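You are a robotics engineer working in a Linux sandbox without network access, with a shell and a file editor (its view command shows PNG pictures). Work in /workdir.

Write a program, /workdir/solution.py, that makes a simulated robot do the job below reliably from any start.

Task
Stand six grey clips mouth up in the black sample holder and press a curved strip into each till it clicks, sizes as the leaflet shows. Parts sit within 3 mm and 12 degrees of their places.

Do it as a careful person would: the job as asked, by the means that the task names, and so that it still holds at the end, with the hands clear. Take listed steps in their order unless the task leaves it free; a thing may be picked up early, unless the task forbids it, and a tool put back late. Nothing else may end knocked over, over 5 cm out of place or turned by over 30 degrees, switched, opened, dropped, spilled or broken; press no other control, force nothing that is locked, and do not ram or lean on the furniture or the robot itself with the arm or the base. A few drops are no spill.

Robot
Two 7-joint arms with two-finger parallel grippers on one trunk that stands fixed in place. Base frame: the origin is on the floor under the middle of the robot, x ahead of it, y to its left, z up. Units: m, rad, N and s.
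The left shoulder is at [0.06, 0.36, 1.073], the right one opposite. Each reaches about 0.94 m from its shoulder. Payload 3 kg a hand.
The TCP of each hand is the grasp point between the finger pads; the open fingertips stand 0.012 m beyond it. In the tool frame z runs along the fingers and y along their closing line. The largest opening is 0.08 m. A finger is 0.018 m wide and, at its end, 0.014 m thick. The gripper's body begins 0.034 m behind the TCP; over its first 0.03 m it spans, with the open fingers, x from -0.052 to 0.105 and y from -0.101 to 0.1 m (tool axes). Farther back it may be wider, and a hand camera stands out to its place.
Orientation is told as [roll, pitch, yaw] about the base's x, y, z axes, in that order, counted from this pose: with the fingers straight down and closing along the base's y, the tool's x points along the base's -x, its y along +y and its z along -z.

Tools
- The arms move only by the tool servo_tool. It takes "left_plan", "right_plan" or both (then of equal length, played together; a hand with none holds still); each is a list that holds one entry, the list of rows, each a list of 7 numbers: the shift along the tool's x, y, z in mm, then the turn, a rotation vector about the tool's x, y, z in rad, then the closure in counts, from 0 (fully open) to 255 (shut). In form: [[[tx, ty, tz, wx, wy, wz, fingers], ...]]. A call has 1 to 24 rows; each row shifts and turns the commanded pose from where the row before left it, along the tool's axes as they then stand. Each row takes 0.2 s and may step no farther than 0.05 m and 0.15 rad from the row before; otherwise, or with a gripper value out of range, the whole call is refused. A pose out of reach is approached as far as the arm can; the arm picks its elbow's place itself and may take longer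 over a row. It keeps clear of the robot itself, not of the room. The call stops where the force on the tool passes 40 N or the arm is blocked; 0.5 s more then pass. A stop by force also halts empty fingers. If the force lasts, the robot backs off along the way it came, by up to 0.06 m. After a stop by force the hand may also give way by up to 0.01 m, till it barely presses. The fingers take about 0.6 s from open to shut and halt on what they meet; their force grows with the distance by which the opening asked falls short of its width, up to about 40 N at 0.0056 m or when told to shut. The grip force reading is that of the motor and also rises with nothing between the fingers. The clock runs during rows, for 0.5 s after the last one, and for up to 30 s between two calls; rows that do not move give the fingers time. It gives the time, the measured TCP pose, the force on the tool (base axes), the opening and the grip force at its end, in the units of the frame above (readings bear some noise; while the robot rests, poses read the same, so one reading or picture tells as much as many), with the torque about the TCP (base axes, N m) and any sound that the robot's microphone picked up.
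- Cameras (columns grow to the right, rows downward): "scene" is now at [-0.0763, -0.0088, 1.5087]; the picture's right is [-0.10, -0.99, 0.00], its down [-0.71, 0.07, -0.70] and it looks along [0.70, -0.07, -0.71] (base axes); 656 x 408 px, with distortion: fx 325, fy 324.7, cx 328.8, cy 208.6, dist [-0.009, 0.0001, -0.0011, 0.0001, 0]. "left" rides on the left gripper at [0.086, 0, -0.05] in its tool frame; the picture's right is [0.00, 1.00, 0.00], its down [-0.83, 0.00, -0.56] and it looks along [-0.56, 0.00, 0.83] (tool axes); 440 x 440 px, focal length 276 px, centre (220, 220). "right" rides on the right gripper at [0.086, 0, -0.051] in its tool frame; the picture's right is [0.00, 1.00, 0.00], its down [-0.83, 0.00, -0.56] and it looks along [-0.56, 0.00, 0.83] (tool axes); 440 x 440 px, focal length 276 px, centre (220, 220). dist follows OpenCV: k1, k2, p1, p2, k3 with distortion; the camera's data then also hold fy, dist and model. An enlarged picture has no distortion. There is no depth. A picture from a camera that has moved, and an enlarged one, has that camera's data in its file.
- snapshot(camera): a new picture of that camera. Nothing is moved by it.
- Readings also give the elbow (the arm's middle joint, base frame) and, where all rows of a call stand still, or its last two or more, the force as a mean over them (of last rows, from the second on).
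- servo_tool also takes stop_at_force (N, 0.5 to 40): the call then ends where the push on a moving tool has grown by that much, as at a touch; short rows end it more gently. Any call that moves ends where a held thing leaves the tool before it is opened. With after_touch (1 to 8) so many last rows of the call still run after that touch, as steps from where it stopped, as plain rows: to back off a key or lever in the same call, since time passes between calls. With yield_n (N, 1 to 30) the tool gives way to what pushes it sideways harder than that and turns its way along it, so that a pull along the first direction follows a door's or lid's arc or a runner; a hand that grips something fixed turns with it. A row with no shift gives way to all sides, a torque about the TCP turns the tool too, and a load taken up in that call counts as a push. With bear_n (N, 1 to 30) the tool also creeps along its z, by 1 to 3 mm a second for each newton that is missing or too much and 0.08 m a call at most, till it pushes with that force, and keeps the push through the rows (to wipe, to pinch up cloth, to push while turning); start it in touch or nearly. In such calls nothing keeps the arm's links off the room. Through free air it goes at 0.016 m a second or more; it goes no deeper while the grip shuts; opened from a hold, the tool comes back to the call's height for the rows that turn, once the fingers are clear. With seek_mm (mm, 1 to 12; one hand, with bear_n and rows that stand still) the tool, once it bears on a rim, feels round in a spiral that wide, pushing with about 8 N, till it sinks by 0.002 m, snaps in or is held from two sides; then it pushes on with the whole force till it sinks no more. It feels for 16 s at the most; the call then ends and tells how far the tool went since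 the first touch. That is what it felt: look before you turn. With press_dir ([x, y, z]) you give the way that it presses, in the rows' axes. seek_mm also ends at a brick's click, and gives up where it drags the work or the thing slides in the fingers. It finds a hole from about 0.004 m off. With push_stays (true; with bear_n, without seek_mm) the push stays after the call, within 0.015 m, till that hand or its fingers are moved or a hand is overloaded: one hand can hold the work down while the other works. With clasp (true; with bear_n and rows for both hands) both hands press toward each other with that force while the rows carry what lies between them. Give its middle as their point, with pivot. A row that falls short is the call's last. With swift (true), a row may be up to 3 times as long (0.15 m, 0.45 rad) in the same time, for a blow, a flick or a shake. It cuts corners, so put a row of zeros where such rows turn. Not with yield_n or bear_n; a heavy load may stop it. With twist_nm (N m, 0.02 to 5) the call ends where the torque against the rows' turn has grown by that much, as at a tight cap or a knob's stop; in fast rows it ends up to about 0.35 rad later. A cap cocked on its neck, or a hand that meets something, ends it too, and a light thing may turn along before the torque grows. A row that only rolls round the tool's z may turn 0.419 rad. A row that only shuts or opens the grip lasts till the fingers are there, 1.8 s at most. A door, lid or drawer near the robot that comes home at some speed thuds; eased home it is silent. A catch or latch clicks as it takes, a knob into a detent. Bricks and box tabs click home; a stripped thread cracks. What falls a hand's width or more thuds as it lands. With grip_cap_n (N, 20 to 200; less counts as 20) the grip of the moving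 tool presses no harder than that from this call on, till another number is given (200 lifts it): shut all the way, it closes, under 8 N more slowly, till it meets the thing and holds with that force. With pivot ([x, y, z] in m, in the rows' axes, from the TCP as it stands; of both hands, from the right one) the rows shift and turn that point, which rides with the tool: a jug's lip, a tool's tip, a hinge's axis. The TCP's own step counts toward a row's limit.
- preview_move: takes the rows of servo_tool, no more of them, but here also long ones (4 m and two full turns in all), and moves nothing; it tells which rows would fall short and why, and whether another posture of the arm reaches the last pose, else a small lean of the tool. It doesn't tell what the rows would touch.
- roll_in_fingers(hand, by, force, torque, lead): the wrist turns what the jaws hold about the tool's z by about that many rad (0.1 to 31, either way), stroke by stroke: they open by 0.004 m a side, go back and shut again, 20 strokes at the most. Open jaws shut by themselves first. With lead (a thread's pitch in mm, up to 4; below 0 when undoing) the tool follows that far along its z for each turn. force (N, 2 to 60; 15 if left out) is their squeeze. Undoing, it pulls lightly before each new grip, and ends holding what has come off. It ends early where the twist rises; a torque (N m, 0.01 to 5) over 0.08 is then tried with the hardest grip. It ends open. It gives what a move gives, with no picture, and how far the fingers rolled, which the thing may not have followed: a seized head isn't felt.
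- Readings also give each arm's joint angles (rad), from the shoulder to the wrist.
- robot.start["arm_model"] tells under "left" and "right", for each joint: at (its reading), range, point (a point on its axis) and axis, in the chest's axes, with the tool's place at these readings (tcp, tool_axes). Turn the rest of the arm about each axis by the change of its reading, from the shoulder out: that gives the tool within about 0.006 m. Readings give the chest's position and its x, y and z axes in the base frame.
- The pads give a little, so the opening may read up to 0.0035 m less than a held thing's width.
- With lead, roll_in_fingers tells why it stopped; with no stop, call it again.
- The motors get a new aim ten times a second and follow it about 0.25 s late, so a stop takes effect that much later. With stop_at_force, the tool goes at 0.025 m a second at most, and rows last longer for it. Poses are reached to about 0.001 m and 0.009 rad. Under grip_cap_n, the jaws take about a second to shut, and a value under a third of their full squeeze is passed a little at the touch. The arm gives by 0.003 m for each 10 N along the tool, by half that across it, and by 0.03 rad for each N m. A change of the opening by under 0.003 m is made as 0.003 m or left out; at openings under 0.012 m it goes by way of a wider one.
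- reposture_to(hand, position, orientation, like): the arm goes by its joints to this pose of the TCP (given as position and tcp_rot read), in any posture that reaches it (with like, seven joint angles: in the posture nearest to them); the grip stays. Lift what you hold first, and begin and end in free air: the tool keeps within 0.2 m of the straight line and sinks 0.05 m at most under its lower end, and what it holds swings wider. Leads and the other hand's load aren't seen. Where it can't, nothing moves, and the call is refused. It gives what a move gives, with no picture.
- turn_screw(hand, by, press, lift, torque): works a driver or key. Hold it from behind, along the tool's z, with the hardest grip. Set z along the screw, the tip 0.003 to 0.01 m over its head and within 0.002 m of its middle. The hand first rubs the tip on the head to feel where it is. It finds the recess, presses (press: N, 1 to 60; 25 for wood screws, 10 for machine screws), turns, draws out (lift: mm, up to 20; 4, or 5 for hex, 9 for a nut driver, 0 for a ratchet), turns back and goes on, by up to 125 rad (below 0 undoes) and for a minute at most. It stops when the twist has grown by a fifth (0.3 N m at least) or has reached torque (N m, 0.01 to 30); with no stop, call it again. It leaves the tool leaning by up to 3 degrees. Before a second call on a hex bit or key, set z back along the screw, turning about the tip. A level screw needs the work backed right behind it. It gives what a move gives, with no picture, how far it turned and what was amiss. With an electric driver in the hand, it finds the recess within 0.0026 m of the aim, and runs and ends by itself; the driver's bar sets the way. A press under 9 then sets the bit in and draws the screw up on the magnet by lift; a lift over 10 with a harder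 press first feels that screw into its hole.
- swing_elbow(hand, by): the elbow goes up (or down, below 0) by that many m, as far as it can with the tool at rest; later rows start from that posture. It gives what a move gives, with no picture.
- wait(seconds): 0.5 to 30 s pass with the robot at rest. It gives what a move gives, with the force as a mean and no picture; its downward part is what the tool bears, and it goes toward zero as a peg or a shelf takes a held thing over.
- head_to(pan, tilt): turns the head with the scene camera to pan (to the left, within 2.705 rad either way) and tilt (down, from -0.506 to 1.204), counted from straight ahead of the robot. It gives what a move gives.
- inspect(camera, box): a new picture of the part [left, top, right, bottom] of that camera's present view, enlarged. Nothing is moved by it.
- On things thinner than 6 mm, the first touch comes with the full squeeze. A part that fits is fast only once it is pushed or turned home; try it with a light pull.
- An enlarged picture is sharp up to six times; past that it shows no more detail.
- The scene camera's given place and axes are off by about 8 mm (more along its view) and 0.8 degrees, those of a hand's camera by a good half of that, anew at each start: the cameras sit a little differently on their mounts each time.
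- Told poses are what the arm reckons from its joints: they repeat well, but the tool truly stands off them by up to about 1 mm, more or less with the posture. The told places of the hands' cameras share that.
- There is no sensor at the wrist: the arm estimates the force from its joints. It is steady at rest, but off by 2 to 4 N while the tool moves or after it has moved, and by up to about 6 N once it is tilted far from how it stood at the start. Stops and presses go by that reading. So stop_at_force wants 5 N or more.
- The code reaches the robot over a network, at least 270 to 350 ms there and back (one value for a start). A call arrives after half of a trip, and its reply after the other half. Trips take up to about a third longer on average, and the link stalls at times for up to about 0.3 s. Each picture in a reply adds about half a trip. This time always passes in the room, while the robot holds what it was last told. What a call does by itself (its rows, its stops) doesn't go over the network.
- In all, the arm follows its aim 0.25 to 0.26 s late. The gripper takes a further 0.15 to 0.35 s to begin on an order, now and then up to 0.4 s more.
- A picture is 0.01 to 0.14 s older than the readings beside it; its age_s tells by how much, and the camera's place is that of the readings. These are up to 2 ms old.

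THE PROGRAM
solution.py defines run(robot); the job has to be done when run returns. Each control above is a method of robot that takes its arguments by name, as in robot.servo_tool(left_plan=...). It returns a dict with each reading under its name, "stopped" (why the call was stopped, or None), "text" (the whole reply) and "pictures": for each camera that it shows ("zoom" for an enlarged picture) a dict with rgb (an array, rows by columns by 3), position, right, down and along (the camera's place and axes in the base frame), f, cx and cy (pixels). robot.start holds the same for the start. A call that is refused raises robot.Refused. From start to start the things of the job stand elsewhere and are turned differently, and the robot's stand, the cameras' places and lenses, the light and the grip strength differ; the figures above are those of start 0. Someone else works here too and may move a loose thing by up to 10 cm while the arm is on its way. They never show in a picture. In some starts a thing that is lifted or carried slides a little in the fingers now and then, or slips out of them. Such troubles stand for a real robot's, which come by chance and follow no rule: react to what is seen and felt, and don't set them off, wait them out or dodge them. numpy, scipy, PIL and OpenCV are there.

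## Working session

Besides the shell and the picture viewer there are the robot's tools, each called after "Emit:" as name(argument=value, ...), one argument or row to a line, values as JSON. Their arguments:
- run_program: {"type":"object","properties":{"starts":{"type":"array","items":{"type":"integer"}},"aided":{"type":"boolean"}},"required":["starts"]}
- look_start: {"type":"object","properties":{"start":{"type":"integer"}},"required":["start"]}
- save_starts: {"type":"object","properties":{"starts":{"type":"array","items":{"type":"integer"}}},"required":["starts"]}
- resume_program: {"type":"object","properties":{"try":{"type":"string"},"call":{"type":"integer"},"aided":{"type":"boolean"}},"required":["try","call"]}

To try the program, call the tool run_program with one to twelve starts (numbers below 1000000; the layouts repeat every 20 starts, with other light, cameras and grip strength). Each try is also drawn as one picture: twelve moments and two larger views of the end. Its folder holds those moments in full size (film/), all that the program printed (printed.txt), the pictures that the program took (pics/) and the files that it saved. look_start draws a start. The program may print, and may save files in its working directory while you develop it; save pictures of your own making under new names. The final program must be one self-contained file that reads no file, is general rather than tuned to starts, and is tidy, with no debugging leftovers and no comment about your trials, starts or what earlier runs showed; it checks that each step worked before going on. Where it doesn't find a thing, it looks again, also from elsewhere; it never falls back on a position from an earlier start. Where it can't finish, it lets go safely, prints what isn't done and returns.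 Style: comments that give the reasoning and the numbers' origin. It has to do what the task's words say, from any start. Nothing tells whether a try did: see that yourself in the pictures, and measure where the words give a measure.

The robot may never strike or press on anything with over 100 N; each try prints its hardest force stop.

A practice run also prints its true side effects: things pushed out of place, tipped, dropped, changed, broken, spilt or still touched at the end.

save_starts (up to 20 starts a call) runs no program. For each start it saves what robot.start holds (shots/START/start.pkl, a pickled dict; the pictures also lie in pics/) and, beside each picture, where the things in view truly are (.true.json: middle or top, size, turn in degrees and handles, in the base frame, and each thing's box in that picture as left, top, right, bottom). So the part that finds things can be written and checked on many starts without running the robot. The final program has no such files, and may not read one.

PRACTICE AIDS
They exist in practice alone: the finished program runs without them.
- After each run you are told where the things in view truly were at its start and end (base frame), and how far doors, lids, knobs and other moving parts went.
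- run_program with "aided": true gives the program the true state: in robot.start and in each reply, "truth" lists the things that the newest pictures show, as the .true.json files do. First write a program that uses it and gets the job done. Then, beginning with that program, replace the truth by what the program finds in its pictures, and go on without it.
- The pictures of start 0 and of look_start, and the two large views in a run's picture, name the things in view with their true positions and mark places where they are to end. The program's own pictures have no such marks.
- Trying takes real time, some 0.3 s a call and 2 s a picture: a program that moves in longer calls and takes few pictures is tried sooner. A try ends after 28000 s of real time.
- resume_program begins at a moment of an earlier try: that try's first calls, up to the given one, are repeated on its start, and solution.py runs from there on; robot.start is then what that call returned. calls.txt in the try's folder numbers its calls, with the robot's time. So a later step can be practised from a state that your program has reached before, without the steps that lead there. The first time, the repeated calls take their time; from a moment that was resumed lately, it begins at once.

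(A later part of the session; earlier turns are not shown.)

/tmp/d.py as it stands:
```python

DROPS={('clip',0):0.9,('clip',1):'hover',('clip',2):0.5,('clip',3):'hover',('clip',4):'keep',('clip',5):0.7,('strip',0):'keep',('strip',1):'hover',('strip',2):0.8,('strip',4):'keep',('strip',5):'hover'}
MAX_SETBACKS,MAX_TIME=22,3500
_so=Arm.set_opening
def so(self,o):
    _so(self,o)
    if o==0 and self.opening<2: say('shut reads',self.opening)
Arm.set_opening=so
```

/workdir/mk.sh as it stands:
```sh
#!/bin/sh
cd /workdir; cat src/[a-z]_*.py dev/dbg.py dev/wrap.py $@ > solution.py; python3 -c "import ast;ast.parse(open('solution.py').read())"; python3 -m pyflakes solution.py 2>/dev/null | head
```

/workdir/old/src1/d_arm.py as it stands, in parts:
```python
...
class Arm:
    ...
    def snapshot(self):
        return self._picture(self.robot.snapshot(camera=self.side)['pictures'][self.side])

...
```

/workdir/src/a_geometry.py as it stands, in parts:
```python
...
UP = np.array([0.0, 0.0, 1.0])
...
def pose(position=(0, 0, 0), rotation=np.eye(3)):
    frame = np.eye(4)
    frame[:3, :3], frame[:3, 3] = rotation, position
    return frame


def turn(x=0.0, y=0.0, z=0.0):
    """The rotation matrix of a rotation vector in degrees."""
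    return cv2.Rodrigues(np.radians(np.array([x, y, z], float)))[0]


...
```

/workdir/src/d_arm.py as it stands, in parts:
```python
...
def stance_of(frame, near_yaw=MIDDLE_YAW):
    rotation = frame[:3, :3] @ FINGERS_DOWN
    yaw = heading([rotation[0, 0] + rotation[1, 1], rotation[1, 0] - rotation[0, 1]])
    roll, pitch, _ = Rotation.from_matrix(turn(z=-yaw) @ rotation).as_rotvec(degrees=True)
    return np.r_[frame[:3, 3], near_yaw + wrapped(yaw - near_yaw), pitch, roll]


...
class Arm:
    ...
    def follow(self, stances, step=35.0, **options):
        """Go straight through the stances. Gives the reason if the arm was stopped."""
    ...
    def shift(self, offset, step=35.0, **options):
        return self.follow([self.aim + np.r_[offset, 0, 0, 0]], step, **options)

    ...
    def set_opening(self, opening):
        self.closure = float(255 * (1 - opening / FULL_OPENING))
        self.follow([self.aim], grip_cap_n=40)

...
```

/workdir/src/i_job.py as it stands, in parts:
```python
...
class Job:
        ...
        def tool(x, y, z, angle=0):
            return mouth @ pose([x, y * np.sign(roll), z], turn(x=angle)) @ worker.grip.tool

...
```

```bash
cd /workdir; ./mk.sh dev/x_drop.py /tmp/d.py; cat dev/o.sh dev/sum.sh
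```

```text
#!/bin/sh
grep -v "feel\|  press\|align\|seen_fitted\|hover moved\|force on the tool changed\|enter_clip\|HEARD snap\|lower ->\|grey_patches\|read_rack\|swing_elbow" runs/$1/out.txt | sed 's/  */ /g; s/\[ /[/g; s/\(\.[0-9]\)[0-9]*/\1/g; s/ j \[.*//' | cut -c1-${2:-230}
#!/bin/sh
for d in runs/$1_*; do echo "--- $d $(grep -c 'enter_clip.*True' $d/out.txt)/$(grep -c 'enter_clip' $d/out.txt) entries; snap F: $(grep press_home $d/out.txt | sed 's/.*-> //; s/F=\[.* \([-0-9.]*\) *\] foot z/\1/; s/True //; s/(.*//' | tr '\n' '|')"
grep  "SETBACK\|ABORT\|HEARD [^s]\|swing_el.*-150\|Traceback\|Error\|NONE\|passed 40" $d/out.txt | cut -c1-170; cat $d/printed.txt; done
```

Emit:
run_program(
  starts=[10,11],
)

```text
start 10: the program ran to its end; ended at 1689 s after 1216 calls; force stops 0; side effects: none; picture: runs/035_start10/film.png
truly, at the start (base frame, m): upright grey clip middle [0.567, 0.012, 0.747], turned 9.0 degrees; upright grey clip middle [0.476, 0.055, 0.747], turned -165.0 degrees; upright grey clip middle [0.671, 0.037, 0.747], turned 142.0 degrees; upright grey clip middle [0.581, 0.067, 0.747], turned -158.0 degrees; upright grey clip middle [0.641, -0.18, 0.747], turned -16.0 degrees; upright grey clip middle [0.658, -0.037, 0.747], turned 61.0 degrees; short sample strip middle [0.712, -0.154, 0.762], turned -90.0 degrees; short sample strip middle [0.712, -0.046, 0.762], turned -90.0 degrees; medium sample strip middle [0.717, -0.19, 0.765], turned -90.0 degrees; medium sample strip middle [0.717, -0.082, 0.765], turned -90.0 degrees; long sample strip middle [0.725, -0.01, 0.768], turned -90.0 degrees; long sample strip middle [0.725, -0.118, 0.768], turned -90.0 degrees; white sample box lid flap middle [0.495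, 0.159, 0.741], turned to 0.0 degrees (shut 90.0, open 0.0); white sample box lid middle [0.495, 0.255, 0.741], turned to 0.0 degrees (shut 90.0, open 0.0); white sample box left lid wing middle [0.61, 0.252, 0.741], turned to 0.0 degrees (shut 90.0, open 0.0); yellow packet middle [0.7, 0.252, 0.75], turned -85.0 degrees
truly, at the end (base frame, m): upright grey clip middle [0.611, -0.19, 0.755], turned -90.0 degrees; upright grey clip middle [0.611, -0.118, 0.755], turned -90.0 degrees; upright grey clip middle [0.611, -0.046, 0.755], turned -90.0 degrees; upright grey clip middle [0.611, -0.154, 0.755], turned -90.0 degrees; upright grey clip middle [0.611, -0.082, 0.755], turned -90.0 degrees; upright grey clip middle [0.611, -0.01, 0.755], turned -90.0 degrees; short sample strip middle [0.619, -0.046, 0.765], turned -90.0 degrees; short sample strip middle [0.619, -0.01, 0.765], turned -90.0 degrees; medium sample strip middle [0.625, -0.118, 0.768], turned -90.0 degrees; medium sample strip middle [0.625, -0.082, 0.768], turned -88.0 degrees; long sample strip middle [0.633, -0.19, 0.77], turned -90.0 degrees; long sample strip middle [0.633, -0.154, 0.77], turned -90.0 degrees; leaflet middle [0.844, -0.13, 0.873], turned -90.0 degrees; white sample box right side middle [0.369, 0.462, 0.741], turned to 0.0 degrees (shut 90.0, open 0.0); white sample box right back ear middle [0.37, 0.356, 0.741], turned to 0.0 degrees (shut 90.0, open 0.0); white sample box lid flap middle [0.495, 0.159, 0.741], turned to 0.0 degrees (shut 90.0, open 0.0)
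truly, parts that move: white sample box lid flap turns from 90 (shut) to 0 (open) degrees: 0 at the start, 0 to 0 on the way, 0 at the end; white sample box lid turns from 90 (shut) to 0 (open) degrees: 0 at the start, 0 to 0 on the way, 0 at the end; white sample box left lid wing turns from 90 (shut) to 0 (open) degrees: 0 at the start, 0 to 0 on the way, 0 at the end; white sample box right side turns from 90 (shut) to 0 (open) degrees: 0 at the start, 0 to 0 on the way, 0 at the end; white sample box right back ear turns from 90 (shut) to 0 (open) degrees: 0 at the start, 0 to 0 on the way, 0 at the end; white sample box back wall turns from 90 (shut) to 0 (open) degrees: -0 at the start, -0 to -0 on the way, -0 at the end; white sample box right lid wing turns from 90 (shut) to 0 (open) degrees: 0 at the start, 0 to 0 on the way, 0 at the end

start 11: the program ran to its end; ended at 1994 s after 1334 calls; force stops 0; side effects: none; picture: runs/035_start11/film.png
truly, at the start (base frame, m): upright grey clip middle [0.66, 0.04, 0.747], turned -18.0 degrees; upright grey clip middle [0.564, 0.047, 0.747], turned -14.0 degrees; upright grey clip middle [0.639, -0.283, 0.747], turned 161.0 degrees; upright grey clip middle [0.494, -0.161, 0.747], turned 174.0 degrees; upright grey clip middle [0.49, 0.029, 0.747], turned -64.0 degrees; upright grey clip middle [0.486, -0.018, 0.747], turned -61.0 degrees; short sample strip middle [0.712, -0.154, 0.762], turned -90.0 degrees; short sample strip middle [0.712, -0.046, 0.762], turned -90.0 degrees; medium sample strip middle [0.717, -0.19, 0.765], turned -90.0 degrees; medium sample strip middle [0.717, -0.082, 0.765], turned -90.0 degrees; long sample strip middle [0.725, -0.01, 0.768], turned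 -90.0 degrees; long sample strip middle [0.725, -0.118, 0.768], turned -90.0 degrees; white sample box lid flap middle [0.495, 0.16, 0.741], turned to 0.0 degrees (shut 90.0, open 0.0); white sample box lid middle [0.495, 0.256, 0.741], turned to 0.0 degrees (shut 90.0, open 0.0); white sample box left lid wing middle [0.61, 0.253, 0.741], turned to 0.0 degrees (shut 90.0, open 0.0); white sample box right lid wing middle [0.379, 0.252, 0.741], turned to 0.0 degrees (shut 90.0, open 0.0)
truly, at the end (base frame, m): upright grey clip middle [0.611, -0.19, 0.755], turned -90.0 degrees; upright grey clip middle [0.61, -0.01, 0.755], turned -90.0 degrees; upright grey clip middle [0.611, -0.118, 0.755], turned -90.0 degrees; upright grey clip middle [0.611, -0.082, 0.755], turned -90.0 degrees; upright grey clip middle [0.611, -0.046, 0.755], turned -90.0 degrees; upright grey clip middle [0.611, -0.154, 0.755], turned -90.0 degrees; short sample strip middle [0.619, -0.046, 0.765], turned -90.0 degrees; short sample strip middle [0.616, -0.01, 0.766], turned -90.0 degrees; medium sample strip middle [0.625, -0.118, 0.768], turned -90.0 degrees; medium sample strip middle [0.625, -0.082, 0.768], turned -90.0 degrees; long sample strip middle [0.633, -0.19, 0.77], turned -90.0 degrees; long sample strip middle [0.633, -0.154, 0.77], turned -90.0 degrees; leaflet middle [0.844, -0.13, 0.873], turned -90.0 degrees; white sample box lid flap middle [0.495, 0.16, 0.741], turned to 0.0 degrees (shut 90.0, open 0.0); white sample box right side middle [0.369, 0.462, 0.741], turned to 0.0 degrees (shut 90.0, open 0.0); white sample box right back ear middle [0.369, 0.357, 0.741], turned to 0.0 degrees (shut 90.0, open 0.0)
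truly, parts that move: white sample box lid flap turns from 90 (shut) to 0 (open) degrees: 0 at the start, 0 to 0 on the way, 0 at the end; white sample box lid turns from 90 (shut) to 0 (open) degrees: 0 at the start, 0 to 0 on the way, 0 at the end; white sample box left lid wing turns from 90 (shut) to 0 (open) degrees: 0 at the start, 0 to 0 on the way, 0 at the end; white sample box right lid wing turns from 90 (shut) to 0 (open) degrees: 0 at the start, 0 to 0 on the way, 0 at the end; white sample box right side turns from 90 (shut) to 0 (open) degrees: 0 at the start, 0 to 0 on the way, 0 at the end; white sample box right back ear turns from 90 (shut) to 0 (open) degrees: 0 at the start, 0 to 0 on the way, 0 at the end; white sample box back wall turns from 90 (shut) to 0 (open) degrees: -0 at the start, -0 to -0 on the way, -0 at the end
```

```bash
cd /workdir; dev/sum.sh 035; grep -h "INJECT\|nudge\|read_row\|SEEK" runs/035_start10/out.txt | cut -c1-220
```

```text
--- runs/035_start10 6/6 entries; snap F: 17.6 1.6 |23.1 0.2 |1.5 2.4 |10.6 1.6 |12.1 1.6 |15.9 1.4 |
 124.2 SETBACK injected q 0.87
 171.0 SETBACK the right arm was stopped: stopped in row 1 (right hand): the held thing left the tool; the commanded pose is now the measured one q 0.87
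 253.1 SETBACK injected q 0.88
 333.0 SETBACK injected q 0.91
 414.1 SETBACK injected q 0.89
 431.0 next_move -> clip at [595.59 -93.19 752.94] up=[-0.44  0.9   0.  ] yaw=-132 slack 1.5: NONE (0.1s)
 431.0 next_move -> clip at [595.59 -93.19 752.94] up=[-0.44  0.9   0.  ] yaw=-132 slack 0: NONE (0.0s)
 474.3 SETBACK no clip is found that the hand can take q 0.68/148 rival 38 n=2
 588.9 swing_elbow -> (-150, [-0.84, 1.063, 1.368, 2.313, -1.297, 1.096, 0.85]) (0.0s)
 622.4 SETBACK the right arm was stopped: stopped in row 21 (right hand): the held thing left the tool; the commanded pose is now the measured one q 0.92
 706.6 SETBACK the right arm was stopped: stopped in row 7 (right hand): the held thing left the tool; the commanded pose is now the measured one q 0.88
 807.3 SETBACK the right arm was stopped: stopped in row 24 (right hand): the held thing left the tool; the commanded pose is now the measured one q 0.92
 842.9 SETBACK injected, still held q 0.91
 933.9 SETBACK injected q 0.91
1016.6 SETBACK injected, still held q 0.98
1105.2 SETBACK injected q 0.99
1218.6 SETBACK injected q 0.94
1358.8 SETBACK injected, still held q 1.0
1455.7 SETBACK injected q 0.97
1598.5 SETBACK the long strip has slipped q 0.52
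--- runs/035_start11 6/6 entries; snap F: 13.1 1.3 | 0.8 |15.4 1.4 |6.5 1.7 |8.6 1.6 |15.4 0.9 |
 141.8 SETBACK injected q 0.78
 253.2 SETBACK injected q 0.76
 352.2 SETBACK injected q 0.79
 460.0 SETBACK injected q 0.84
 607.1 swing_elbow -> (-150, [1.934, 1.038, -1.367, 2.328, 1.285, 1.077, -0.26]) (0.0s)
 704.1 SETBACK injected, still held q 0.83
 797.8 SETBACK injected q 0.85
 868.8 SETBACK the clip is no longer where it was q 0.14
1039.2 SETBACK injected, still held q 0.97
1132.1 SETBACK injected q 0.97
1197.0 SETBACK the short strip is no longer where it was q 0.23
1257.2 SETBACK the short strip is no longer where it was q 0.29
1422.5 SETBACK the short strip is no longer where it was q 0.44
1543.0 SETBACK injected q 0.91
1723.5 SETBACK injected, still held q 0.96
1823.2 SETBACK injected q 0.87
  20.1 read_row -> [('l', 0.94), ('s', 0.91), ('m', 0.93), ('l', 0.96), ('s', 0.95), ('m', 0.98)] (3.3s)
 121.4 INJECT drop at [-19.16  91.5   11.4 ]
 250.1 INJECT drop at [ 0.16 53.81 12.62]
 311.3 SEEK  foot [-1.13 -0.09  0.24] F [-0.4  0.3  2.1] stance [-1.25 -0.1  -5.    0.16 -0.35  0.02] |  ['stopped', 'text', 'time', 'the right tool went since the first touch', 'chest position', 'chest axes', 'head pan,
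 330.2 INJECT drop at [  9.77 -36.32  27.42]
 385.7 SEEK  foot [-0.84 -0.59  0.21] F [0.3 1.4 0. ] stance [-1.13 -1.7  -4.5   0.85 -0.86  0.38] |  ['stopped', 'text', 'time', 'the right tool went since the first touch', 'chest position', 'chest axes', 'head pan, ti
 411.3 INJECT drop at [ -0.04 -18.69  24.91]
 431.0 nudge_for -> clip at [595.59 -93.19 752.94] up=[-0.44  0.9   0.  ] yaw=-132 (array([592.59, -66.  , 761.3 ,   0.  ,   0.  ,   0.  ]), array([592.59, -93.19, 761.3 ,   0.  ,   0.  ,   0.  ])) (0.1s)
 474.3 nudge -> [592.9  -93.8  796.3   -0.11   0.06  -0.11] (0.0s)
 554.5 SEEK  foot [-1.09 -0.59  0.03] F [0.4 0.9 1.1] stance [-1.11  0.28 -4.8  -0.26 -0.08  0.37] |  ['stopped', 'text', 'time', 'the right tool went since the first touch', 'chest position', 'chest axes', 'head pan, ti
 908.9 SEEK  foot [-0.86 -0.66  0.24] F [-0.8  0.3  1. ] stance [-2.18 -0.71 -4.7  -0.18 -0.9   0.14] |  ['stopped', 'text', 'time', 'the right tool went since the first touch', 'chest position', 'chest axes', 'head pan,
 931.1 INJECT drop at [-62.59 131.15   7.19]
 993.9 SEEK  foot [-0.93  0.62  0.2 ] F [0.6 0.3 1.8] stance [-1.11 -0.31 -4.8  -0.06 -0.46 -0.21] |  ['stopped', 'text', 'time', 'the right tool went since the first touch', 'chest position', 'chest axes', 'head pan, ti
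1026.4 SEEK  foot [94.57 -0.57 -2.  ] F [0.8 0.6 1.8] stance [-0.62 -0.8  -7.6   0.01 -0.18  0.12] |  ['stopped', 'text', 'time', 'the right tool went since the first touch', 'chest position', 'chest axes', 'head pan, ti
1039.7 read_row -> [('s', 0.93)] (0.8s)
1102.1 INJECT drop at [-7.47 54.51 23.02]
1113.3 read_row -> [('s', 0.27), ('m', 0.23)] (1.3s)
1215.8 INJECT drop at [ 0.43 16.81 28.11]
1227.0 read_row -> [('s', 0.26), ('s', 0.22), ('s', 0.24)] (1.9s)
1293.2 read_row -> [('s', 0.92), ('s', 0.94), ('m', 0.88)] (2.0s)
1369.5 SEEK  foot [94.59 -0.79 -1.87] F [-0.5  0.8  1.7] stance [-0.82 -0.9  -8.1  -0.22 -0.47 -0.17] |  ['stopped', 'text', 'time', 'the right tool went since the first touch', 'chest position', 'chest axes', 'head pan,
1384.5 read_row -> [('s', 0.25), ('m', 0.23), ('l', 0.98), ('s', 0.25), ('s', 0.23)] (2.4s)
1452.8 INJECT drop at [ -0.9  -90.99  22.61]
1465.5 read_row -> [('s', 0.26), ('s', 0.19), ('m', 0.22), ('s', 0.23), ('m', 0.24), ('s', 0.21)] (3.7s)
1610.1 read_row -> [('s', 0.22), ('s', 0.2), ('s', 0.21), ('m', 0.24), ('s', 0.2), ('s', 0.23)] (4.0s)
1681.6 read_row -> [('m', 0.91), ('s', 0.92), ('s', 0.94), ('m', 0.94), ('l', 0.98), ('l', 0.96)] (3.5s)
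```

View /workdir/runs/035_start11/film.png

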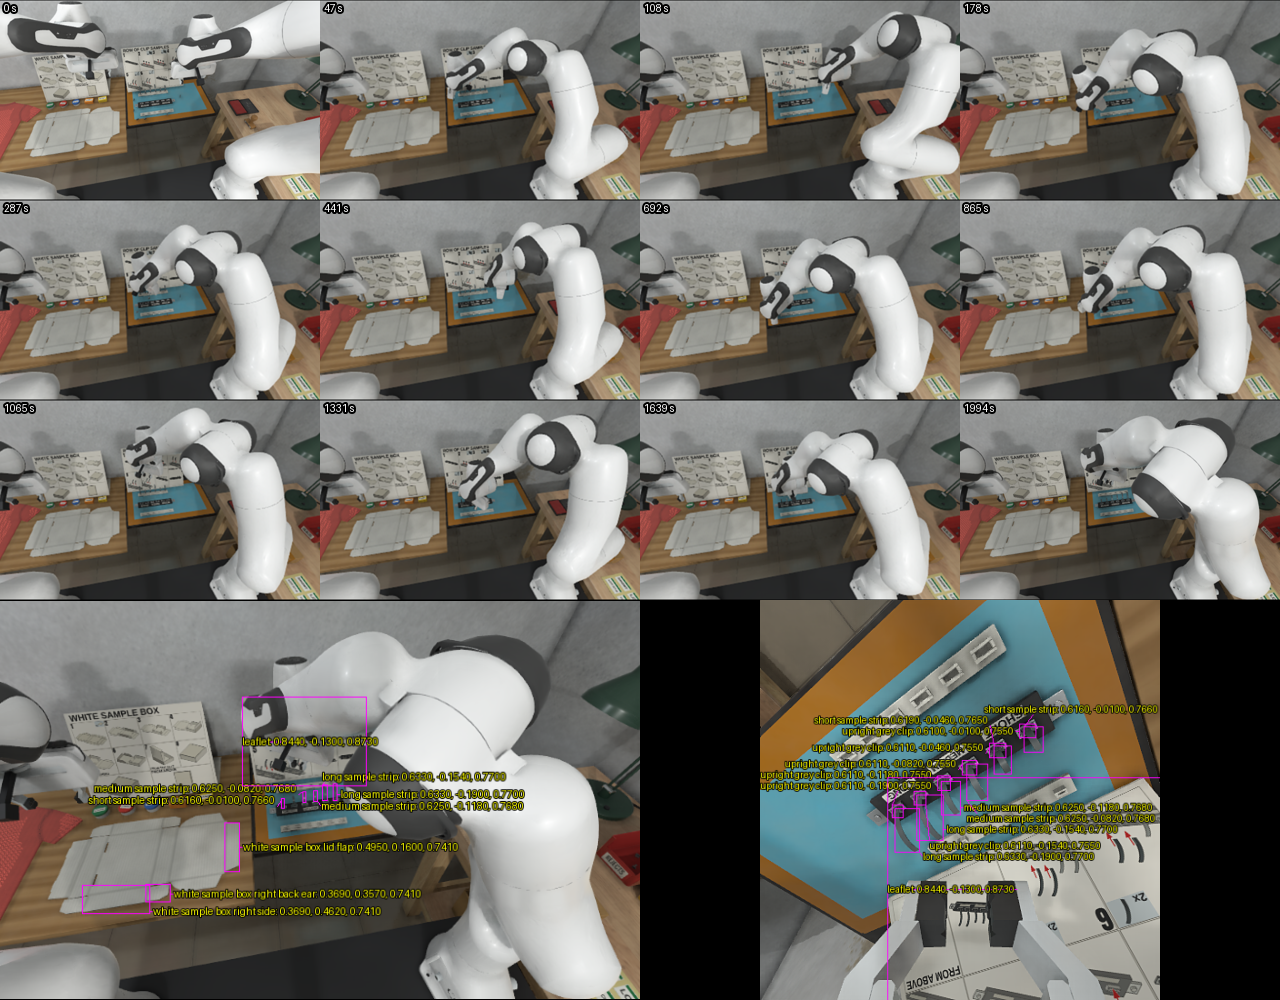

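```bash
cd /workdir; dev/o.sh 035_start10 200 | awk '$1>474 && $1<830' | grep -v "unreachable\|feel_foot\|shut reads"
```

```text
 474.3 nudge -> [592.9 -93.8 796.3 -0.1 0.0 -0.1] (0.0s)
 474.3 SETBACK no clip is found that the hand can take q 0.6/148 rival 38 n=2
 474.3 == STEP clip 3
 487.8 examine -> [598.7 -114.3 744.8 ] => clip at [596.2 -115.3 750. ] up=[-0. 1. 0.] yaw=-101 q=0.9/401 rival 171 n=2 (3.6s)
 487.8 next_move -> clip at [596.2 -115.3 750. ] up=[-0. 1. 0.] yaw=-101 slack 3.0: w=14.4 pick [586.4 -113.3 761.2 -11.3 0. 0. ] to [482.6 -105.4 753.2 0.1 0. 0. ] (0.4s)
 504.9 pick -> q=0.8 [595.3 -115.6 750. ] w=13.6 dev [0.2 0. 0.6 0. -0.1 0. ]
 517.6 == STEP clip 3
 517.6 next_move -> clip at [476.2 54.9 746.7] up=[-0. -0. 1.] yaw=-165 slack 3.0: w=14.4 pick [476.2 54.9 760.0 -74.8 0. 0. ] to GOAL (0.0s)
 530.6 pick -> q=0.8 [474.6 55.3 746.7] w=13.9 dev [0.2 0. 0.7 0. 0.0 0. ]
 554.5 STOP right [608.2 -118.5 767.4] [0.4 0.9 1.1] it sank and bears again, or is held from two sides; the commande
 554.5 SEEK foot [-1.0 -0.5 0.0] F [0.4 0.9 1.1] stance [-1.1 0.2 -4.8 -0.2 -0.0 0.3] | ['stopped', 'text', 'time', 'the right tool went since the first touch', 'chest position', 'chest axes', 'head p
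 558.8 == STEP clip 4
 558.8 next_move -> clip at [492.6 -105.4 742. ] up=[0. 1. 0.] yaw=-90 slack 0.0: w=14.4 pick [485.4 -105.4 753.7 180.1 44. -0. ] to [480.8 -105.4 753.9 0.1 -46. -0. ] (0.1s)
 575.4 pick -> q=0.8 [493.1 -103.2 742. ] w=13.6 dev [0.5 0. -1.2 0. -0.0 0. ]
 603.0 == STEP clip 4
 603.0 next_move -> clip at [492.6 -105.4 746.7] up=[0. 0. 1.] yaw=90 slack 0.0: w=14.4 pick [492.6 -105.4 760.0 180.1 0. 0. ] to GOAL (0.0s)
 617.3 pick -> q=0.9 [492.6 -102.9 746.7] w=13.6 dev [-0.3 0. -0.2 0. -0.0 0. ]
 622.4 STOP right [568.3 -141.3 779.9] [-1.2 0.6 -0.2] : the held thing left the tool; the commanded pose is now the mea
 622.4 SETBACK the right arm was stopped: stopped in row 21 (right hand): the held thing left the tool; the commanded pose is now the measured one q 0.9
 625.2 == STEP clip 4
 678.0 examine -> [559.2 -127.2 744.8] => clip at [559.4 -126.2 742. ] up=[0. -1. -0.] yaw=-36 q=0.8/748 rival 717 n=5 (37.9s)
 678.0 next_move -> clip at [559.4 -126.2 742. ] up=[0. -1. -0.] yaw=-36 slack 1.5: w=13.9 pick [561.7 -127.9 755.0 -36.0 30. -0. ] to [492.8 -233.3 755.0 -89.8 30. 0. ] (0.4s)
 704.3 pick -> q=0.8 [558.4 -126.4 742. ] w=13.3 dev [-0.7 0. -0.6 0. -0.1 0. ]
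 706.6 STOP right [524. -187. 782.3] [-0.7 1.2 -0.6] the held thing left the tool; the commanded pose is now the meas
 706.6 SETBACK the right arm was stopped: stopped in row 7 (right hand): the held thing left the tool; the commanded pose is now the measured one q 0.8
 709.4 == STEP clip 4
 722.4 examine -> [601.1 -244.2 744.8 ] => clip at [600.3 -244.7 743.9] up=[-0. 0.9 -0.2] yaw=-1 q=0.8/333 rival 200 n=2 (4.9s)
 722.4 next_move -> clip at [600.3 -244.7 743.9] up=[-0. 0.9 -0.2] yaw=-1 slack 3.0: w=14.4 pick [600.2 -250.2 754.6 -91.5 31.9 -0.0] to [545.0 -255.3 753.8 0.1 15. -0. ] (0.1s)
 744.0 pick -> q=0.8 [599.0 -243.7 743.9] w=13.3 dev [0.0 0. -0.7 0. 0.1 0. ]
 758.7 == STEP clip 4
 758.7 next_move -> clip at [542.9 -255.3 742. ] up=[0. 1. 0.] yaw=90 slack 3.0: w=14.4 pick [550.1 -255.3 753.7 0.1 44. -0. ] to [531.1 -255.3 753.9 0.1 -46. -0. ] (0.1s)
 769.2 pick -> q=0.9 [544.1 -254.6 742. ] w=13.3 dev [0.7 0. -1.1 0. -0.1 0. ]
 787.9 == STEP clip 4
 787.9 next_move -> clip at [542.9 -255.3 746.7] up=[0. 0. 1.] yaw=90 slack 3.0: w=14.4 pick [542.9 -255.3 760.0 180.1 0. 0. ] to GOAL (0.0s)
 801.3 pick -> q=0.9 [543.2 -253.2 746.7] w=13.9 dev [-0.9 0. 0.3 0. -0.2 0. ]
 807.3 STOP right [592.2 -157.3 779.1] [-0.6 0.4 0.7] : the held thing left the tool; the commanded pose is now the mea
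 807.3 SETBACK the right arm was stopped: stopped in row 24 (right hand): the held thing left the tool; the commanded pose is now the measured one q 0.9
 810.1 == STEP clip 4
 823.0 examine -> [589.8 -166.3 744.8 ] => clip at [587.5 -166.4 754.7] up=[0. 0. 1.] yaw=-68 q=0.9/383 rival 351 n=2 (3.6s)
 823.0 next_move -> clip at [587.5 -166.4 754.7] up=[0. 0. 1.] yaw=-68 slack 4.5: w=14.4 pick [587.5 -166.4 768.0 22.4 -0. -0. ] to GOAL (0.0s)
```

```bash
cd /workdir; dev/o.sh 035_start11 200 | awk '$1>1130 && $1<1480' | grep -v "unreachable\|feel_foot\|shut reads"
```

```text
1132.1 SETBACK injected q 0.9
1135.3 == STEP short strip 1
1140.6 read_row -> [('s', 0.2), ('m', 0.2)] (1.4s)
1156.3 examine -> [554.7 -54.8 744.2] => short strip at [555.4 -56.0 744.9] up=[0.9 0.0 -0.3 ] yaw=-111 q=0.8/116 rival 0 n=2 (2.2s)
1156.3 next_move -> short strip at [555.4 -56.0 744.9] up=[0.9 0.0 -0.3 ] yaw=-111 slack 1.5: w=35.9 pick [552.0 -53.2 756.5 157.5 42.8 5.5 ] to [479.9 -57.0 747.3 0.0 -46. 0. ] (0.1s)
1173.6 pick -> q=0.9 [558. -55.8 744.9] w=34.3 dev [0.9 0. -0.3 -0. 0.2 -0. ]
1192.5 == STEP short strip 1
1192.5 next_move -> short strip at [491.4 -56.8 742.9] up=[0. 1. 0.] yaw=158 slack 1.5: w=35.9 pick [494.6 -57.0 753.2 0.0 44. 0. ] to [481.0 17.9 744.2 0.0 -46. -0. ] (0.1s)
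1197.0 SETBACK the short strip is no longer where it was q 0.2
1200.7 == STEP short strip 1
1206.6 read_row -> [('s', 0.3), ('m', 0.3)] (1.3s)
1222.7 examine -> [488.5 -62.2 744.2] => short strip at [490.2 -61.0 745.0] up=[0.9 -0.0 -0.3] yaw=105 q=0.8/122 rival 0 n=2 (2.3s)
1222.7 next_move -> short strip at [490.2 -61.0 745.0] up=[0.9 -0.0 -0.3] yaw=105 slack 3.0: w=35.9 pick [491.0 -61.9 757.6 22.3 45.8 4.2] to [478.7 -57.0 742.9 0.0 -46. 0. ] (0.1s)
1237.6 pick -> q=0.5 [488.9 -61.2 745.0] w=34.3 dev [0.1 0. -0.3 -0. -0.4 0. ]
1252.7 == STEP short strip 1
1252.7 next_move -> short strip at [491.4 -56.8 742.9] up=[0. 1. 0.] yaw=158 slack 3.0: w=35.9 pick [494.6 -57.0 753.2 0.0 44. 0. ] to [481.0 17.9 744.2 0.0 -46. -0. ] (0.1s)
1257.2 SETBACK the short strip is no longer where it was q 0.2
1260.8 == STEP short strip 1
1267.0 read_row -> [('s', 0.2), ('s', 0.2)] (1.4s)
1334.4 examine -> [502.2 -60.7 744.2] => short strip at [504.4 -59.7 744.9 ] up=[0.9 -0. -0.3] yaw=87 q=0.7/205 rival 0 n=5 lean (72.7s)
1334.4 next_move -> short strip at [504.4 -59.7 744.9 ] up=[0.9 -0. -0.3] yaw=87 slack 4.5: w=35.9 pick [495.4 -59.4 752.8 -3. 0. 0. ] to [482.4 -57.0 752.8 0.0 0. -0. ] (0.7s)
1377.5 pick -> q=0.6 [501.6 -59.2 744.9 ] w=34.3 dev [-0.1 0. 0.1 -0. -0.2 0. ]
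1389.5 == STEP short strip 1
1389.5 next_move -> short strip at [491.4 -56.8 744.9 ] up=[0.9 0. -0.3] yaw=90 slack 4.5: w=35.9 pick [498.7 -57.0 753.6 0.0 44. 0. ] to [482.7 -57.0 750.2 0.0 -46. 0. ] (0.1s)
1402.7 pick -> q=0.8 [493.3 -57.3 744.9 ] w=34.0 dev [0.1 -0. -0.9 -0. 0.2 -0. ]
1418.3 == STEP short strip 1
1418.3 next_move -> short strip at [491.4 -56.8 742.9] up=[0. 1. 0.] yaw=158 slack 4.5: w=35.9 pick [494.6 -57.0 753.2 0.0 44. 0. ] to [481.0 17.9 744.2 0.0 -46. -0. ] (0.1s)
1422.5 SETBACK the short strip is no longer where it was q 0.4
1426.1 == STEP short strip 1
1431.8 read_row -> [('s', 0.3), ('s', 0.2)] (1.5s)
1447.5 examine -> [487.6 -52.0 744.2] => short strip at [486.4 -60.9 742.9] up=[0. 1. -0.] yaw=167 q=0.8/121 rival 0 n=2 (2.2s)
1447.5 next_move -> short strip at [486.4 -60.9 742.9] up=[0. 1. -0.] yaw=167 slack 4.5: w=35.9 pick [489.6 -60.5 753.2 9.6 44. -0. ] to [481.0 17.9 744.2 0.0 -46. -0. ] (0.1s)
1463.3 pick -> q=0.9 [486.2 -59.9 742.9] w=34.3 dev [0.7 -0. -1.0 0. 0.1 -0. ]
1478.3 == STEP short strip 1
1478.3 next_move -> short strip at [491.3 18.1 741.0] up=[-0.9 0. 0.3] yaw=90 slack 4.5: w=7.4 pick [491.3 27.0 753.3 90.0 43.7 0. ] to GOAL (0.0s)
```

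```bash
cd /workdir; ls; ls start0/pics shots | head -60; ls shots/0 shots/0/pics; python3 -c "
import json,glob
for f in glob.glob('shots/0/pics/*scene*.true.json'):
    d=json.load(open(f)); print(type(d), d.keys() if isinstance(d,dict) else '')
    for t in (d['things'] if isinstance(d,dict) else d): print(t)
"
```

```text
dev
mk.sh
old
pics
runs
shots
solution.py
src
start0
t1.py
t2.py
shots:
0
1
10
11
12
13
14
15
16
17
18
19
2
3
4
5
6
7
8
9

start0/pics:
000_left.json
000_left.png
000_right.json
000_right.png
000_scene.json
000_scene.png
shots/0:
pics
start.pkl

shots/0/pics:
000_left.json
000_left.png
000_left.true.json
000_right.json
000_right.png
000_right.true.json
000_scene.json
000_scene.png
000_scene.true.json
<class 'dict'> dict_keys(['time_s', 'things'])
{'name': 'upright grey clip', 'centre': [0.615, -0.061, 0.747], 'size': [0.014, 0.004, 0.014], 'yaw': -35.0, 'tilt': 0, 'foot_top_z': [0.74, 0.754]}
{'name': 'upright grey clip', 'centre': [0.778, -0.183, 0.747], 'size': [0.014, 0.004, 0.014], 'yaw': 175.0, 'tilt': 0, 'foot_top_z': [0.74, 0.754]}
{'name': 'upright grey clip', 'centre': [0.77, -0.33, 0.747], 'size': [0.014, 0.004, 0.014], 'yaw': 154.0, 'tilt': 0, 'foot_top_z': [0.74, 0.754]}
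{'name': 'upright grey clip', 'centre': [0.723, -0.235, 0.755], 'size': [0.014, 0.004, 0.014], 'yaw': 146.0, 'tilt': 0, 'foot_top_z': [0.748, 0.762]}
{'name': 'upright grey clip', 'centre': [0.599, -0.03, 0.747], 'size': [0.014, 0.004, 0.014], 'yaw': -23.0, 'tilt': 0, 'foot_top_z': [0.74, 0.754]}
{'name': 'upright grey clip', 'centre': [0.577, -0.065, 0.747], 'size': [0.014, 0.004, 0.014], 'yaw': 138.0, 'tilt': 0, 'foot_top_z': [0.74, 0.754]}
{'name': 'short sample strip', 'centre': [0.812, -0.254, 0.762], 'size': [0.007, 0.014, 0.033], 'yaw': -90.0, 'tilt': 3, 'foot_top_z': [0.745, 0.779]}
{'name': 'short sample strip', 'centre': [0.812, -0.146, 0.762], 'size': [0.007, 0.014, 0.033], 'yaw': -90.0, 'tilt': 3, 'foot_top_z': [0.745, 0.779]}
{'name': 'medium sample strip', 'centre': [0.817, -0.29, 0.765], 'size': [0.007, 0.024, 0.04], 'yaw': -90.0, 'tilt': 3, 'foot_top_z': [0.745, 0.786], 'box': [378, 170, 381, 181]}
{'name': 'medium sample strip', 'centre': [0.817, -0.182, 0.765], 'size': [0.007, 0.024, 0.04], 'yaw': -90.0, 'tilt': 3, 'foot_top_z': [0.745, 0.786], 'box': [349, 171, 351, 183]}
{'name': 'long sample strip', 'centre': [0.825, -0.11, 0.768], 'size': [0.007, 0.039, 0.047], 'yaw': -90.0, 'tilt': 3, 'foot_top_z': [0.744, 0.793], 'box': [328, 169, 331, 184]}
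{'name': 'long sample strip', 'centre': [0.825, -0.218, 0.768], 'size': [0.007, 0.039, 0.047], 'yaw': -90.0, 'tilt': 3, 'foot_top_z': [0.744, 0.793], 'box': [358, 167, 361, 182]}
{'name': 'white sample box right lid wing', 'centre': [0.48, 0.152, 0.741], 'handles': [[0.466, 0.141, 0.741]], 'moves': 'turns', 'axis': [0.0, 1.0, 0.0], 'pivot': [0.498, 0.155, 0.741], 'now': 0.0, 'shut_open': [90.0, 0.0], 'box': [226, 260, 275, 274]}
{'name': 'white sample box lid', 'centre': [0.595, 0.155, 0.741], 'moves': 'turns', 'axis': [-1.0, 0.0, 0.0], 'pivot': [0.595, 0.232, 0.741], 'now': 0.0, 'shut_open': [90.0, 0.0], 'box': [224, 212, 278, 264]}
{'name': 'white sample box lid flap', 'centre': [0.595, 0.059, 0.741], 'handles': [[0.595, 0.047, 0.741]], 'moves': 'turns', 'axis': [-1.0, 0.0, 0.0], 'pivot': [0.595, 0.079, 0.741], 'now': 0.0, 'shut_open': [90.0, 0.0], 'box': [277, 214, 291, 258]}
{'name': 'white sample box right back ear', 'centre': [0.47, 0.256, 0.741], 'handles': [[0.474, 0.236, 0.741]], 'moves': 'turns', 'axis': [-1.0, 0.0, 0.0], 'pivot': [0.469, 0.283, 0.741], 'now': 0.0, 'shut_open': [90.0, 0.0], 'box': [203, 266, 225, 281]}
```

View /workdir/start0/pics/000_scene.png

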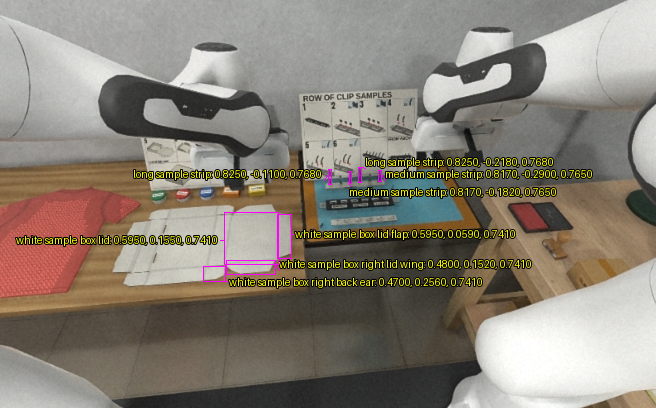

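```bash
cd /workdir; tail -3 runs/035_start11/calls.txt; cp solution.py /tmp/sol_keep.py; cat > solution.py <<'EOF'
def run(robot):
    T=robot.snapshot(camera='right').get('truth'); T=T['things'] if isinstance(T,dict) else T
    for t in T:
        if 'clip' in t['name'] or 'strip' in t['name']: print({k:v for k,v in t.items() if k!='box'})
EOF
```

```text
1332 1988.4 s inspect
1333 1988.9 s inspect
1334 1993.9 s servo_tool
```

Emit:
resume_program(
  try="035_start11",
  call=1334,
  aided=true,
)

```text
start 11: the program ran to its end; ended at 1995 s after 1 calls; force stops 0; side effects: none; picture: runs/036_start11/film.png
truly, at the start (base frame, m): upright grey clip middle [0.66, 0.04, 0.747], turned -18.0 degrees; upright grey clip middle [0.564, 0.047, 0.747], turned -14.0 degrees; upright grey clip middle [0.639, -0.283, 0.747], turned 161.0 degrees; upright grey clip middle [0.494, -0.161, 0.747], turned 174.0 degrees; upright grey clip middle [0.49, 0.029, 0.747], turned -64.0 degrees; upright grey clip middle [0.486, -0.018, 0.747], turned -61.0 degrees; short sample strip middle [0.712, -0.154, 0.762], turned -90.0 degrees; short sample strip middle [0.712, -0.046, 0.762], turned -90.0 degrees; medium sample strip middle [0.717, -0.19, 0.765], turned -90.0 degrees; medium sample strip middle [0.717, -0.082, 0.765], turned -90.0 degrees; long sample strip middle [0.725, -0.01, 0.768], turned -90.0 degrees; long sample strip middle [0.725, -0.118, 0.768], turned -90.0 degrees; white sample box lid flap middle [0.495, 0.16, 0.741], turned to 0.0 degrees (shut 90.0, open 0.0); white sample box lid middle [0.495, 0.256, 0.741], turned to 0.0 degrees (shut 90.0, open 0.0); white sample box left lid wing middle [0.61, 0.253, 0.741], turned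 to 0.0 degrees (shut 90.0, open 0.0); white sample box right lid wing middle [0.379, 0.252, 0.741], turned to 0.0 degrees (shut 90.0, open 0.0)
truly, at the end (base frame, m): upright grey clip middle [0.611, -0.19, 0.755], turned -90.0 degrees; upright grey clip middle [0.61, -0.01, 0.755], turned -90.0 degrees; upright grey clip middle [0.611, -0.118, 0.755], turned -90.0 degrees; upright grey clip middle [0.611, -0.082, 0.755], turned -90.0 degrees; upright grey clip middle [0.611, -0.046, 0.755], turned -90.0 degrees; upright grey clip middle [0.611, -0.154, 0.755], turned -90.0 degrees; short sample strip middle [0.619, -0.046, 0.765], turned -90.0 degrees; short sample strip middle [0.616, -0.01, 0.766], turned -90.0 degrees; medium sample strip middle [0.625, -0.118, 0.768], turned -90.0 degrees; medium sample strip middle [0.625, -0.082, 0.768], turned -90.0 degrees; long sample strip middle [0.633, -0.19, 0.77], turned -90.0 degrees; long sample strip middle [0.633, -0.154, 0.77], turned -90.0 degrees; leaflet middle [0.844, -0.13, 0.873], turned -90.0 degrees; white sample box lid flap middle [0.495, 0.16, 0.741], turned to 0.0 degrees (shut 90.0, open 0.0); white sample box right side middle [0.369, 0.462, 0.741], turned to 0.0 degrees (shut 90.0, open 0.0); white sample box right back ear middle [0.369, 0.357, 0.741], turned to 0.0 degrees (shut 90.0, open 0.0)
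truly, parts that move: white sample box lid flap turns from 90 (shut) to 0 (open) degrees: 0 at the start, 0 to 0 on the way, 0 at the end; white sample box lid turns from 90 (shut) to 0 (open) degrees: 0 at the start, 0 to 0 on the way, 0 at the end; white sample box left lid wing turns from 90 (shut) to 0 (open) degrees: 0 at the start, 0 to 0 on the way, 0 at the end; white sample box right lid wing turns from 90 (shut) to 0 (open) degrees: 0 at the start, 0 to 0 on the way, 0 at the end; white sample box right side turns from 90 (shut) to 0 (open) degrees: 0 at the start, 0 to 0 on the way, 0 at the end; white sample box right back ear turns from 90 (shut) to 0 (open) degrees: 0 at the start, 0 to 0 on the way, 0 at the end; white sample box back wall turns from 90 (shut) to 0 (open) degrees: -0 at the start, -0 to -0 on the way, -0 at the end
{'name': 'upright grey clip', 'centre': [0.611, -0.19, 0.755], 'size': [0.014, 0.004, 0.014], 'yaw': -90.0, 'tilt': 10, 'foot_top_z': [0.748, 0.763]}
{'name': 'upright grey clip', 'centre': [0.61, -0.01, 0.755], 'size': [0.014, 0.004, 0.014], 'yaw': -90.0, 'tilt': 0, 'foot_top_z': [0.748, 0.762]}
{'name': 'upright grey clip', 'centre': [0.611, -0.118, 0.755], 'size': [0.014, 0.004, 0.014], 'yaw': -90.0, 'tilt': 10, 'foot_top_z': [0.748, 0.763]}
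{'name': 'upright grey clip', 'centre': [0.611, -0.082, 0.755], 'size': [0.014, 0.004, 0.014], 'yaw': -90.0, 'tilt': 10, 'foot_top_z': [0.748, 0.763]}
{'name': 'upright grey clip', 'centre': [0.611, -0.046, 0.755], 'size': [0.014, 0.004, 0.014], 'yaw': -90.0, 'tilt': 10, 'foot_top_z': [0.748, 0.763]}
{'name': 'upright grey clip', 'centre': [0.611, -0.154, 0.755], 'size': [0.014, 0.004, 0.014], 'yaw': -90.0, 'tilt': 10, 'foot_top_z': [0.748, 0.763]}
{'name': 'short sample strip', 'centre': [0.619, -0.046, 0.765], 'size': [0.007, 0.014, 0.033], 'yaw': -90.0, 'tilt': 10, 'foot_top_z': [0.748, 0.783]}
{'name': 'short sample strip', 'centre': [0.616, -0.01, 0.766], 'size': [0.007, 0.014, 0.033], 'yaw': -90.0, 'tilt': 0, 'foot_top_z': [0.75, 0.783]}
{'name': 'medium sample strip', 'centre': [0.625, -0.118, 0.768], 'size': [0.007, 0.024, 0.04], 'yaw': -90.0, 'tilt': 10, 'foot_top_z': [0.746, 0.789]}
{'name': 'medium sample strip', 'centre': [0.625, -0.082, 0.768], 'size': [0.007, 0.024, 0.04], 'yaw': -90.0, 'tilt': 10, 'foot_top_z': [0.746, 0.789]}
{'name': 'long sample strip', 'centre': [0.633, -0.19, 0.77], 'size': [0.007, 0.039, 0.047], 'yaw': -90.0, 'tilt': 10, 'foot_top_z': [0.743, 0.796]}
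{'name': 'long sample strip', 'centre': [0.633, -0.154, 0.77], 'size': [0.007, 0.039, 0.047], 'yaw': -90.0, 'tilt': 10, 'foot_top_z': [0.743, 0.796]}
```

```bash
cd /workdir; ls runs | tail -30 | tr '\n' ' '; grep -n "press_home\|END\|== STEP.*strip" runs/030_start0/out.txt; awk '$2>670' runs/030_start0/calls.txt | tail -32; cat dev/res.py
```

```text
021_start1 022_start1 023_start1 024_start1 025_start2 025_start4 025_start6 025_start9 026_start9 027_start9 028_start9 029_start14 029_start15 029_start18 029_start19 029_start9 030_start0 030_start3 030_start5 030_start7 030_start8 030_start9 031_start0 032_start0 033_start0 034_start10 034_start11 035_start10 035_start11 036_start11 120: 465.1 == STEP short strip 0
144: 508.0 press_home -> True F=[ 2.3  0.8 19.3] foot z 1.1 (0.0s)
146: 512.6 == STEP short strip 1
171: 555.7 press_home -> True F=[ 3.3 -0.7 22.3] foot z 1.3 (0.0s)
173: 560.2 == STEP medium strip 2
191: 595.7 press_home -> True F=[0.5 0.2 0.3] foot z 2.0 (0.0s)
193: 600.7 == STEP medium strip 3
214: 644.8 press_home -> True F=[-0.7  1.5 10.1] foot z 1.7 (0.0s)
216: 648.8 == STEP long strip 4
237: 691.6 press_home -> True F=[-1.9 -1.7 10.1] foot z 1.4 (0.0s)
239: 695.9 == STEP long strip 5
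271: 765.6 press_home -> True F=[-2.   2.4 13.9] foot z 1.4 (0.0s)
273: 772.4 END
514 729.2 s servo_tool
515 731.1 s servo_tool
516 731.5 s inspect
517 734.0 s servo_tool
518 734.4 s preview_move
519 736.1 s servo_tool
520 737.2 s servo_tool
521 740.0 s servo_tool
522 741.1 s servo_tool
523 741.5 s preview_move
524 743.0 s servo_tool
525 744.1 s servo_tool
526 744.5 s inspect
527 746.0 s servo_tool
528 747.1 s servo_tool
529 748.2 s servo_tool
530 749.3 s servo_tool
531 751.6 s servo_tool
532 753.5 s servo_tool
533 755.0 s servo_tool
534 757.2 s servo_tool
535 759.8 s servo_tool
536 760.2 s inspect
537 761.6 s servo_tool
538 763.0 s servo_tool
539 764.3 s servo_tool
540 765.6 s servo_tool
541 766.7 s servo_tool
542 768.5 s servo_tool
543 770.0 s servo_tool
544 770.3 s inspect
545 772.4 s servo_tool
# usage: res.py run time [extra files]: builds a solution.py that goes on from the state saved at that time
import sys,pickle,base64,subprocess,re
run,t=sys.argv[1],float(sys.argv[2])
S=min((l for l in pickle.load(open(f'runs/{run}/log.pkl','rb')) if l['name']=='state'),key=lambda l:abs(l['t']-t))
open('/tmp/state.py','w').write(f'''
STATE={base64.b64encode(S['state'])!r}
_jinit=Job.__init__
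def _ji(self,robot): self.__dict__.update(load_state(robot,STATE).__dict__); self.worker.__dict__.update(); NOW['t']={S['t']}
Job.__init__=_ji
Job.prepare=lambda self:None
''')
subprocess.run(['./mk.sh','/tmp/state.py',*sys.argv[3:]])
print('state at',S['t'])
L=open(f'runs/{run}/calls.txt').read().split('\n')
for l in L:
    m=re.search(r'([\d.]+) s',l)
    if m and abs(float(m.group(1))-S['t'])<2.5: print(l[:120])
```

```bash
cd /workdir; cat > dev/p_lean.py <<'EOF'
np.set_printoptions(precision=1,suppress=True)
def run(robot):
    arm=Arm(robot,'right'); arm.closure=255.0
    def tr(tag):
        T=robot.snapshot(camera='right').get('truth'); T=T['things'] if isinstance(T,dict) else T
        print(tag,arm.stance,'F',arm.force,[(t['name'][:7],t['centre'][0],t['centre'][2],t['tilt']) for t in T if ('clip' in t['name'] or 'strip' in t['name']) and abs(t['centre'][1]+0.29)<0.01])
    tr('held')
    arm.follow([arm.aim]); tr('unloaded')
    base=arm.tool.copy(); P=np.array([710,-290,748.])
    def at(dx,dz,ang): return stance_of(pose([dx,0,dz])@pose(P,turn(y=ang))@pose(-P)@base)
    for a in [(0,1,0),(0,1,-4),(1,1,-8),(2,1,-8),(2,-1,-8),(1,-1,-4),(0,-1,0)]:
        arm.follow([at(*a)],step=1.5); tr(str(a))
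    arm.set_opening(15); tr('open'); arm.shift(25*UP,step=10); tr('lifted'); robot.wait(seconds=20); tr('later')
EOF
cat src/[a-d]_*.py dev/p_lean.py > solution.py
```

```text
(no output)
```

Emit:
resume_program(
  try="030_start0",
  call=540,
  aided=true,
)

```text
start 0: the program crashed; ended at 767 s after 0 calls; force stops 0; side effects: sh strip5 is still touched; picture: runs/037_start0/film.png
truly, at the start (base frame, m): upright grey clip middle [0.615, -0.061, 0.747], turned -35.0 degrees; upright grey clip middle [0.778, -0.183, 0.747], turned 175.0 degrees; upright grey clip middle [0.77, -0.33, 0.747], turned 154.0 degrees; upright grey clip middle [0.723, -0.235, 0.755], turned 146.0 degrees; upright grey clip middle [0.599, -0.03, 0.747], turned -23.0 degrees; upright grey clip middle [0.577, -0.065, 0.747], turned 138.0 degrees; short sample strip middle [0.812, -0.254, 0.762], turned -90.0 degrees; short sample strip middle [0.812, -0.146, 0.762], turned -90.0 degrees; medium sample strip middle [0.817, -0.29, 0.765], turned -90.0 degrees; medium sample strip middle [0.817, -0.182, 0.765], turned -90.0 degrees; long sample strip middle [0.825, -0.11, 0.768], turned -90.0 degrees; long sample strip middle [0.825, -0.218, 0.768], turned -90.0 degrees; white sample box right lid wing middle [0.48, 0.152, 0.741], turned to 0.0 degrees (shut 90.0, open 0.0); white sample box lid middle [0.595, 0.155, 0.741], turned to 0.0 degrees (shut 90.0, open 0.0); white sample box lid flap middle [0.595, 0.059, 0.741], turned to 0.0 degrees (shut 90.0, open 0.0); white sample box right back ear middle [0.47, 0.256, 0.741], turned to 0.0 degrees (shut 90.0, open 0.0)
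truly, at the end (base frame, m): upright grey clip middle [0.837, -0.167, 0.742], turned 179.0 degrees; upright grey clip middle [0.711, -0.218, 0.755], turned -90.0 degrees; upright grey clip middle [0.71, -0.29, 0.755], turned -90.0 degrees; upright grey clip middle [0.711, -0.254, 0.755], turned -90.0 degrees; medium sample strip middle [0.725, -0.218, 0.768], turned -90.0 degrees; long sample strip middle [0.729, -0.29, 0.773], turned -90.0 degrees; long sample strip middle [0.733, -0.254, 0.77], turned -90.0 degrees; leaflet middle [0.944, -0.23, 0.873], turned -90.0 degrees; white sample box right front ear middle [0.469, 0.469, 0.741], turned to -0.0 degrees (shut 90.0, open 0.0); white sample box right side middle [0.469, 0.362, 0.741], turned to 0.0 degrees (shut 90.0, open 0.0); white sample box right back ear middle [0.47, 0.256, 0.741], turned to 0.0 degrees (shut 90.0, open 0.0); white sample box front wall middle [0.595, 0.467, 0.741], turned to -0.0 degrees (shut 90.0, open 0.0); white sample box lid flap middle [0.595, 0.059, 0.741], turned to 0.0 degrees (shut 90.0, open 0.0); white sample box middle [0.595, 0.362, 0.741], turned -180.0 degrees; white sample box wall top middle [0.595, 0.495, 0.741], turned to -0.0 degrees (shut 90.0, open 0.0); white sample box inner wall middle [0.595, 0.522, 0.741], turned to -0.0 degrees (shut 90.0, open 0.0)
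truly, parts that move: white sample box right lid wing turns from 90 (shut) to 0 (open) degrees: 0 at the start, 0 to 0 on the way, 0 at the end; white sample box lid turns from 90 (shut) to 0 (open) degrees: 0 at the start, 0 to 0 on the way, 0 at the end; white sample box lid flap turns from 90 (shut) to 0 (open) degrees: 0 at the start, 0 to 0 on the way, 0 at the end; white sample box right back ear turns from 90 (shut) to 0 (open) degrees: 0 at the start, 0 to 0 on the way, 0 at the end; white sample box right front ear turns from 90 (shut) to 0 (open) degrees: -0 at the start, -0 to -0 on the way, -0 at the end; white sample box right side turns from 90 (shut) to 0 (open) degrees: 0 at the start, 0 to 0 on the way, 0 at the end; white sample box front wall turns from 90 (shut) to 0 (open) degrees: -0 at the start, -0 to -0 on the way, -0 at the end; white sample box wall top turns from 90 (shut) to 0 (open) degrees: -0 at the start, -0 to -0 on the way, -0 at the end
Traceback (most recent call last):
  File "solution.py", line 700, in run
    arm=Arm(robot,'right'); arm.closure=255.0
  File "solution.py", line 593, in __init__
    picture = Picture(robot.start['pictures'][side])
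                      ~~~~~~~~~~~~~~~~~~~~~~~^^^^^^
KeyError: 'right'
```

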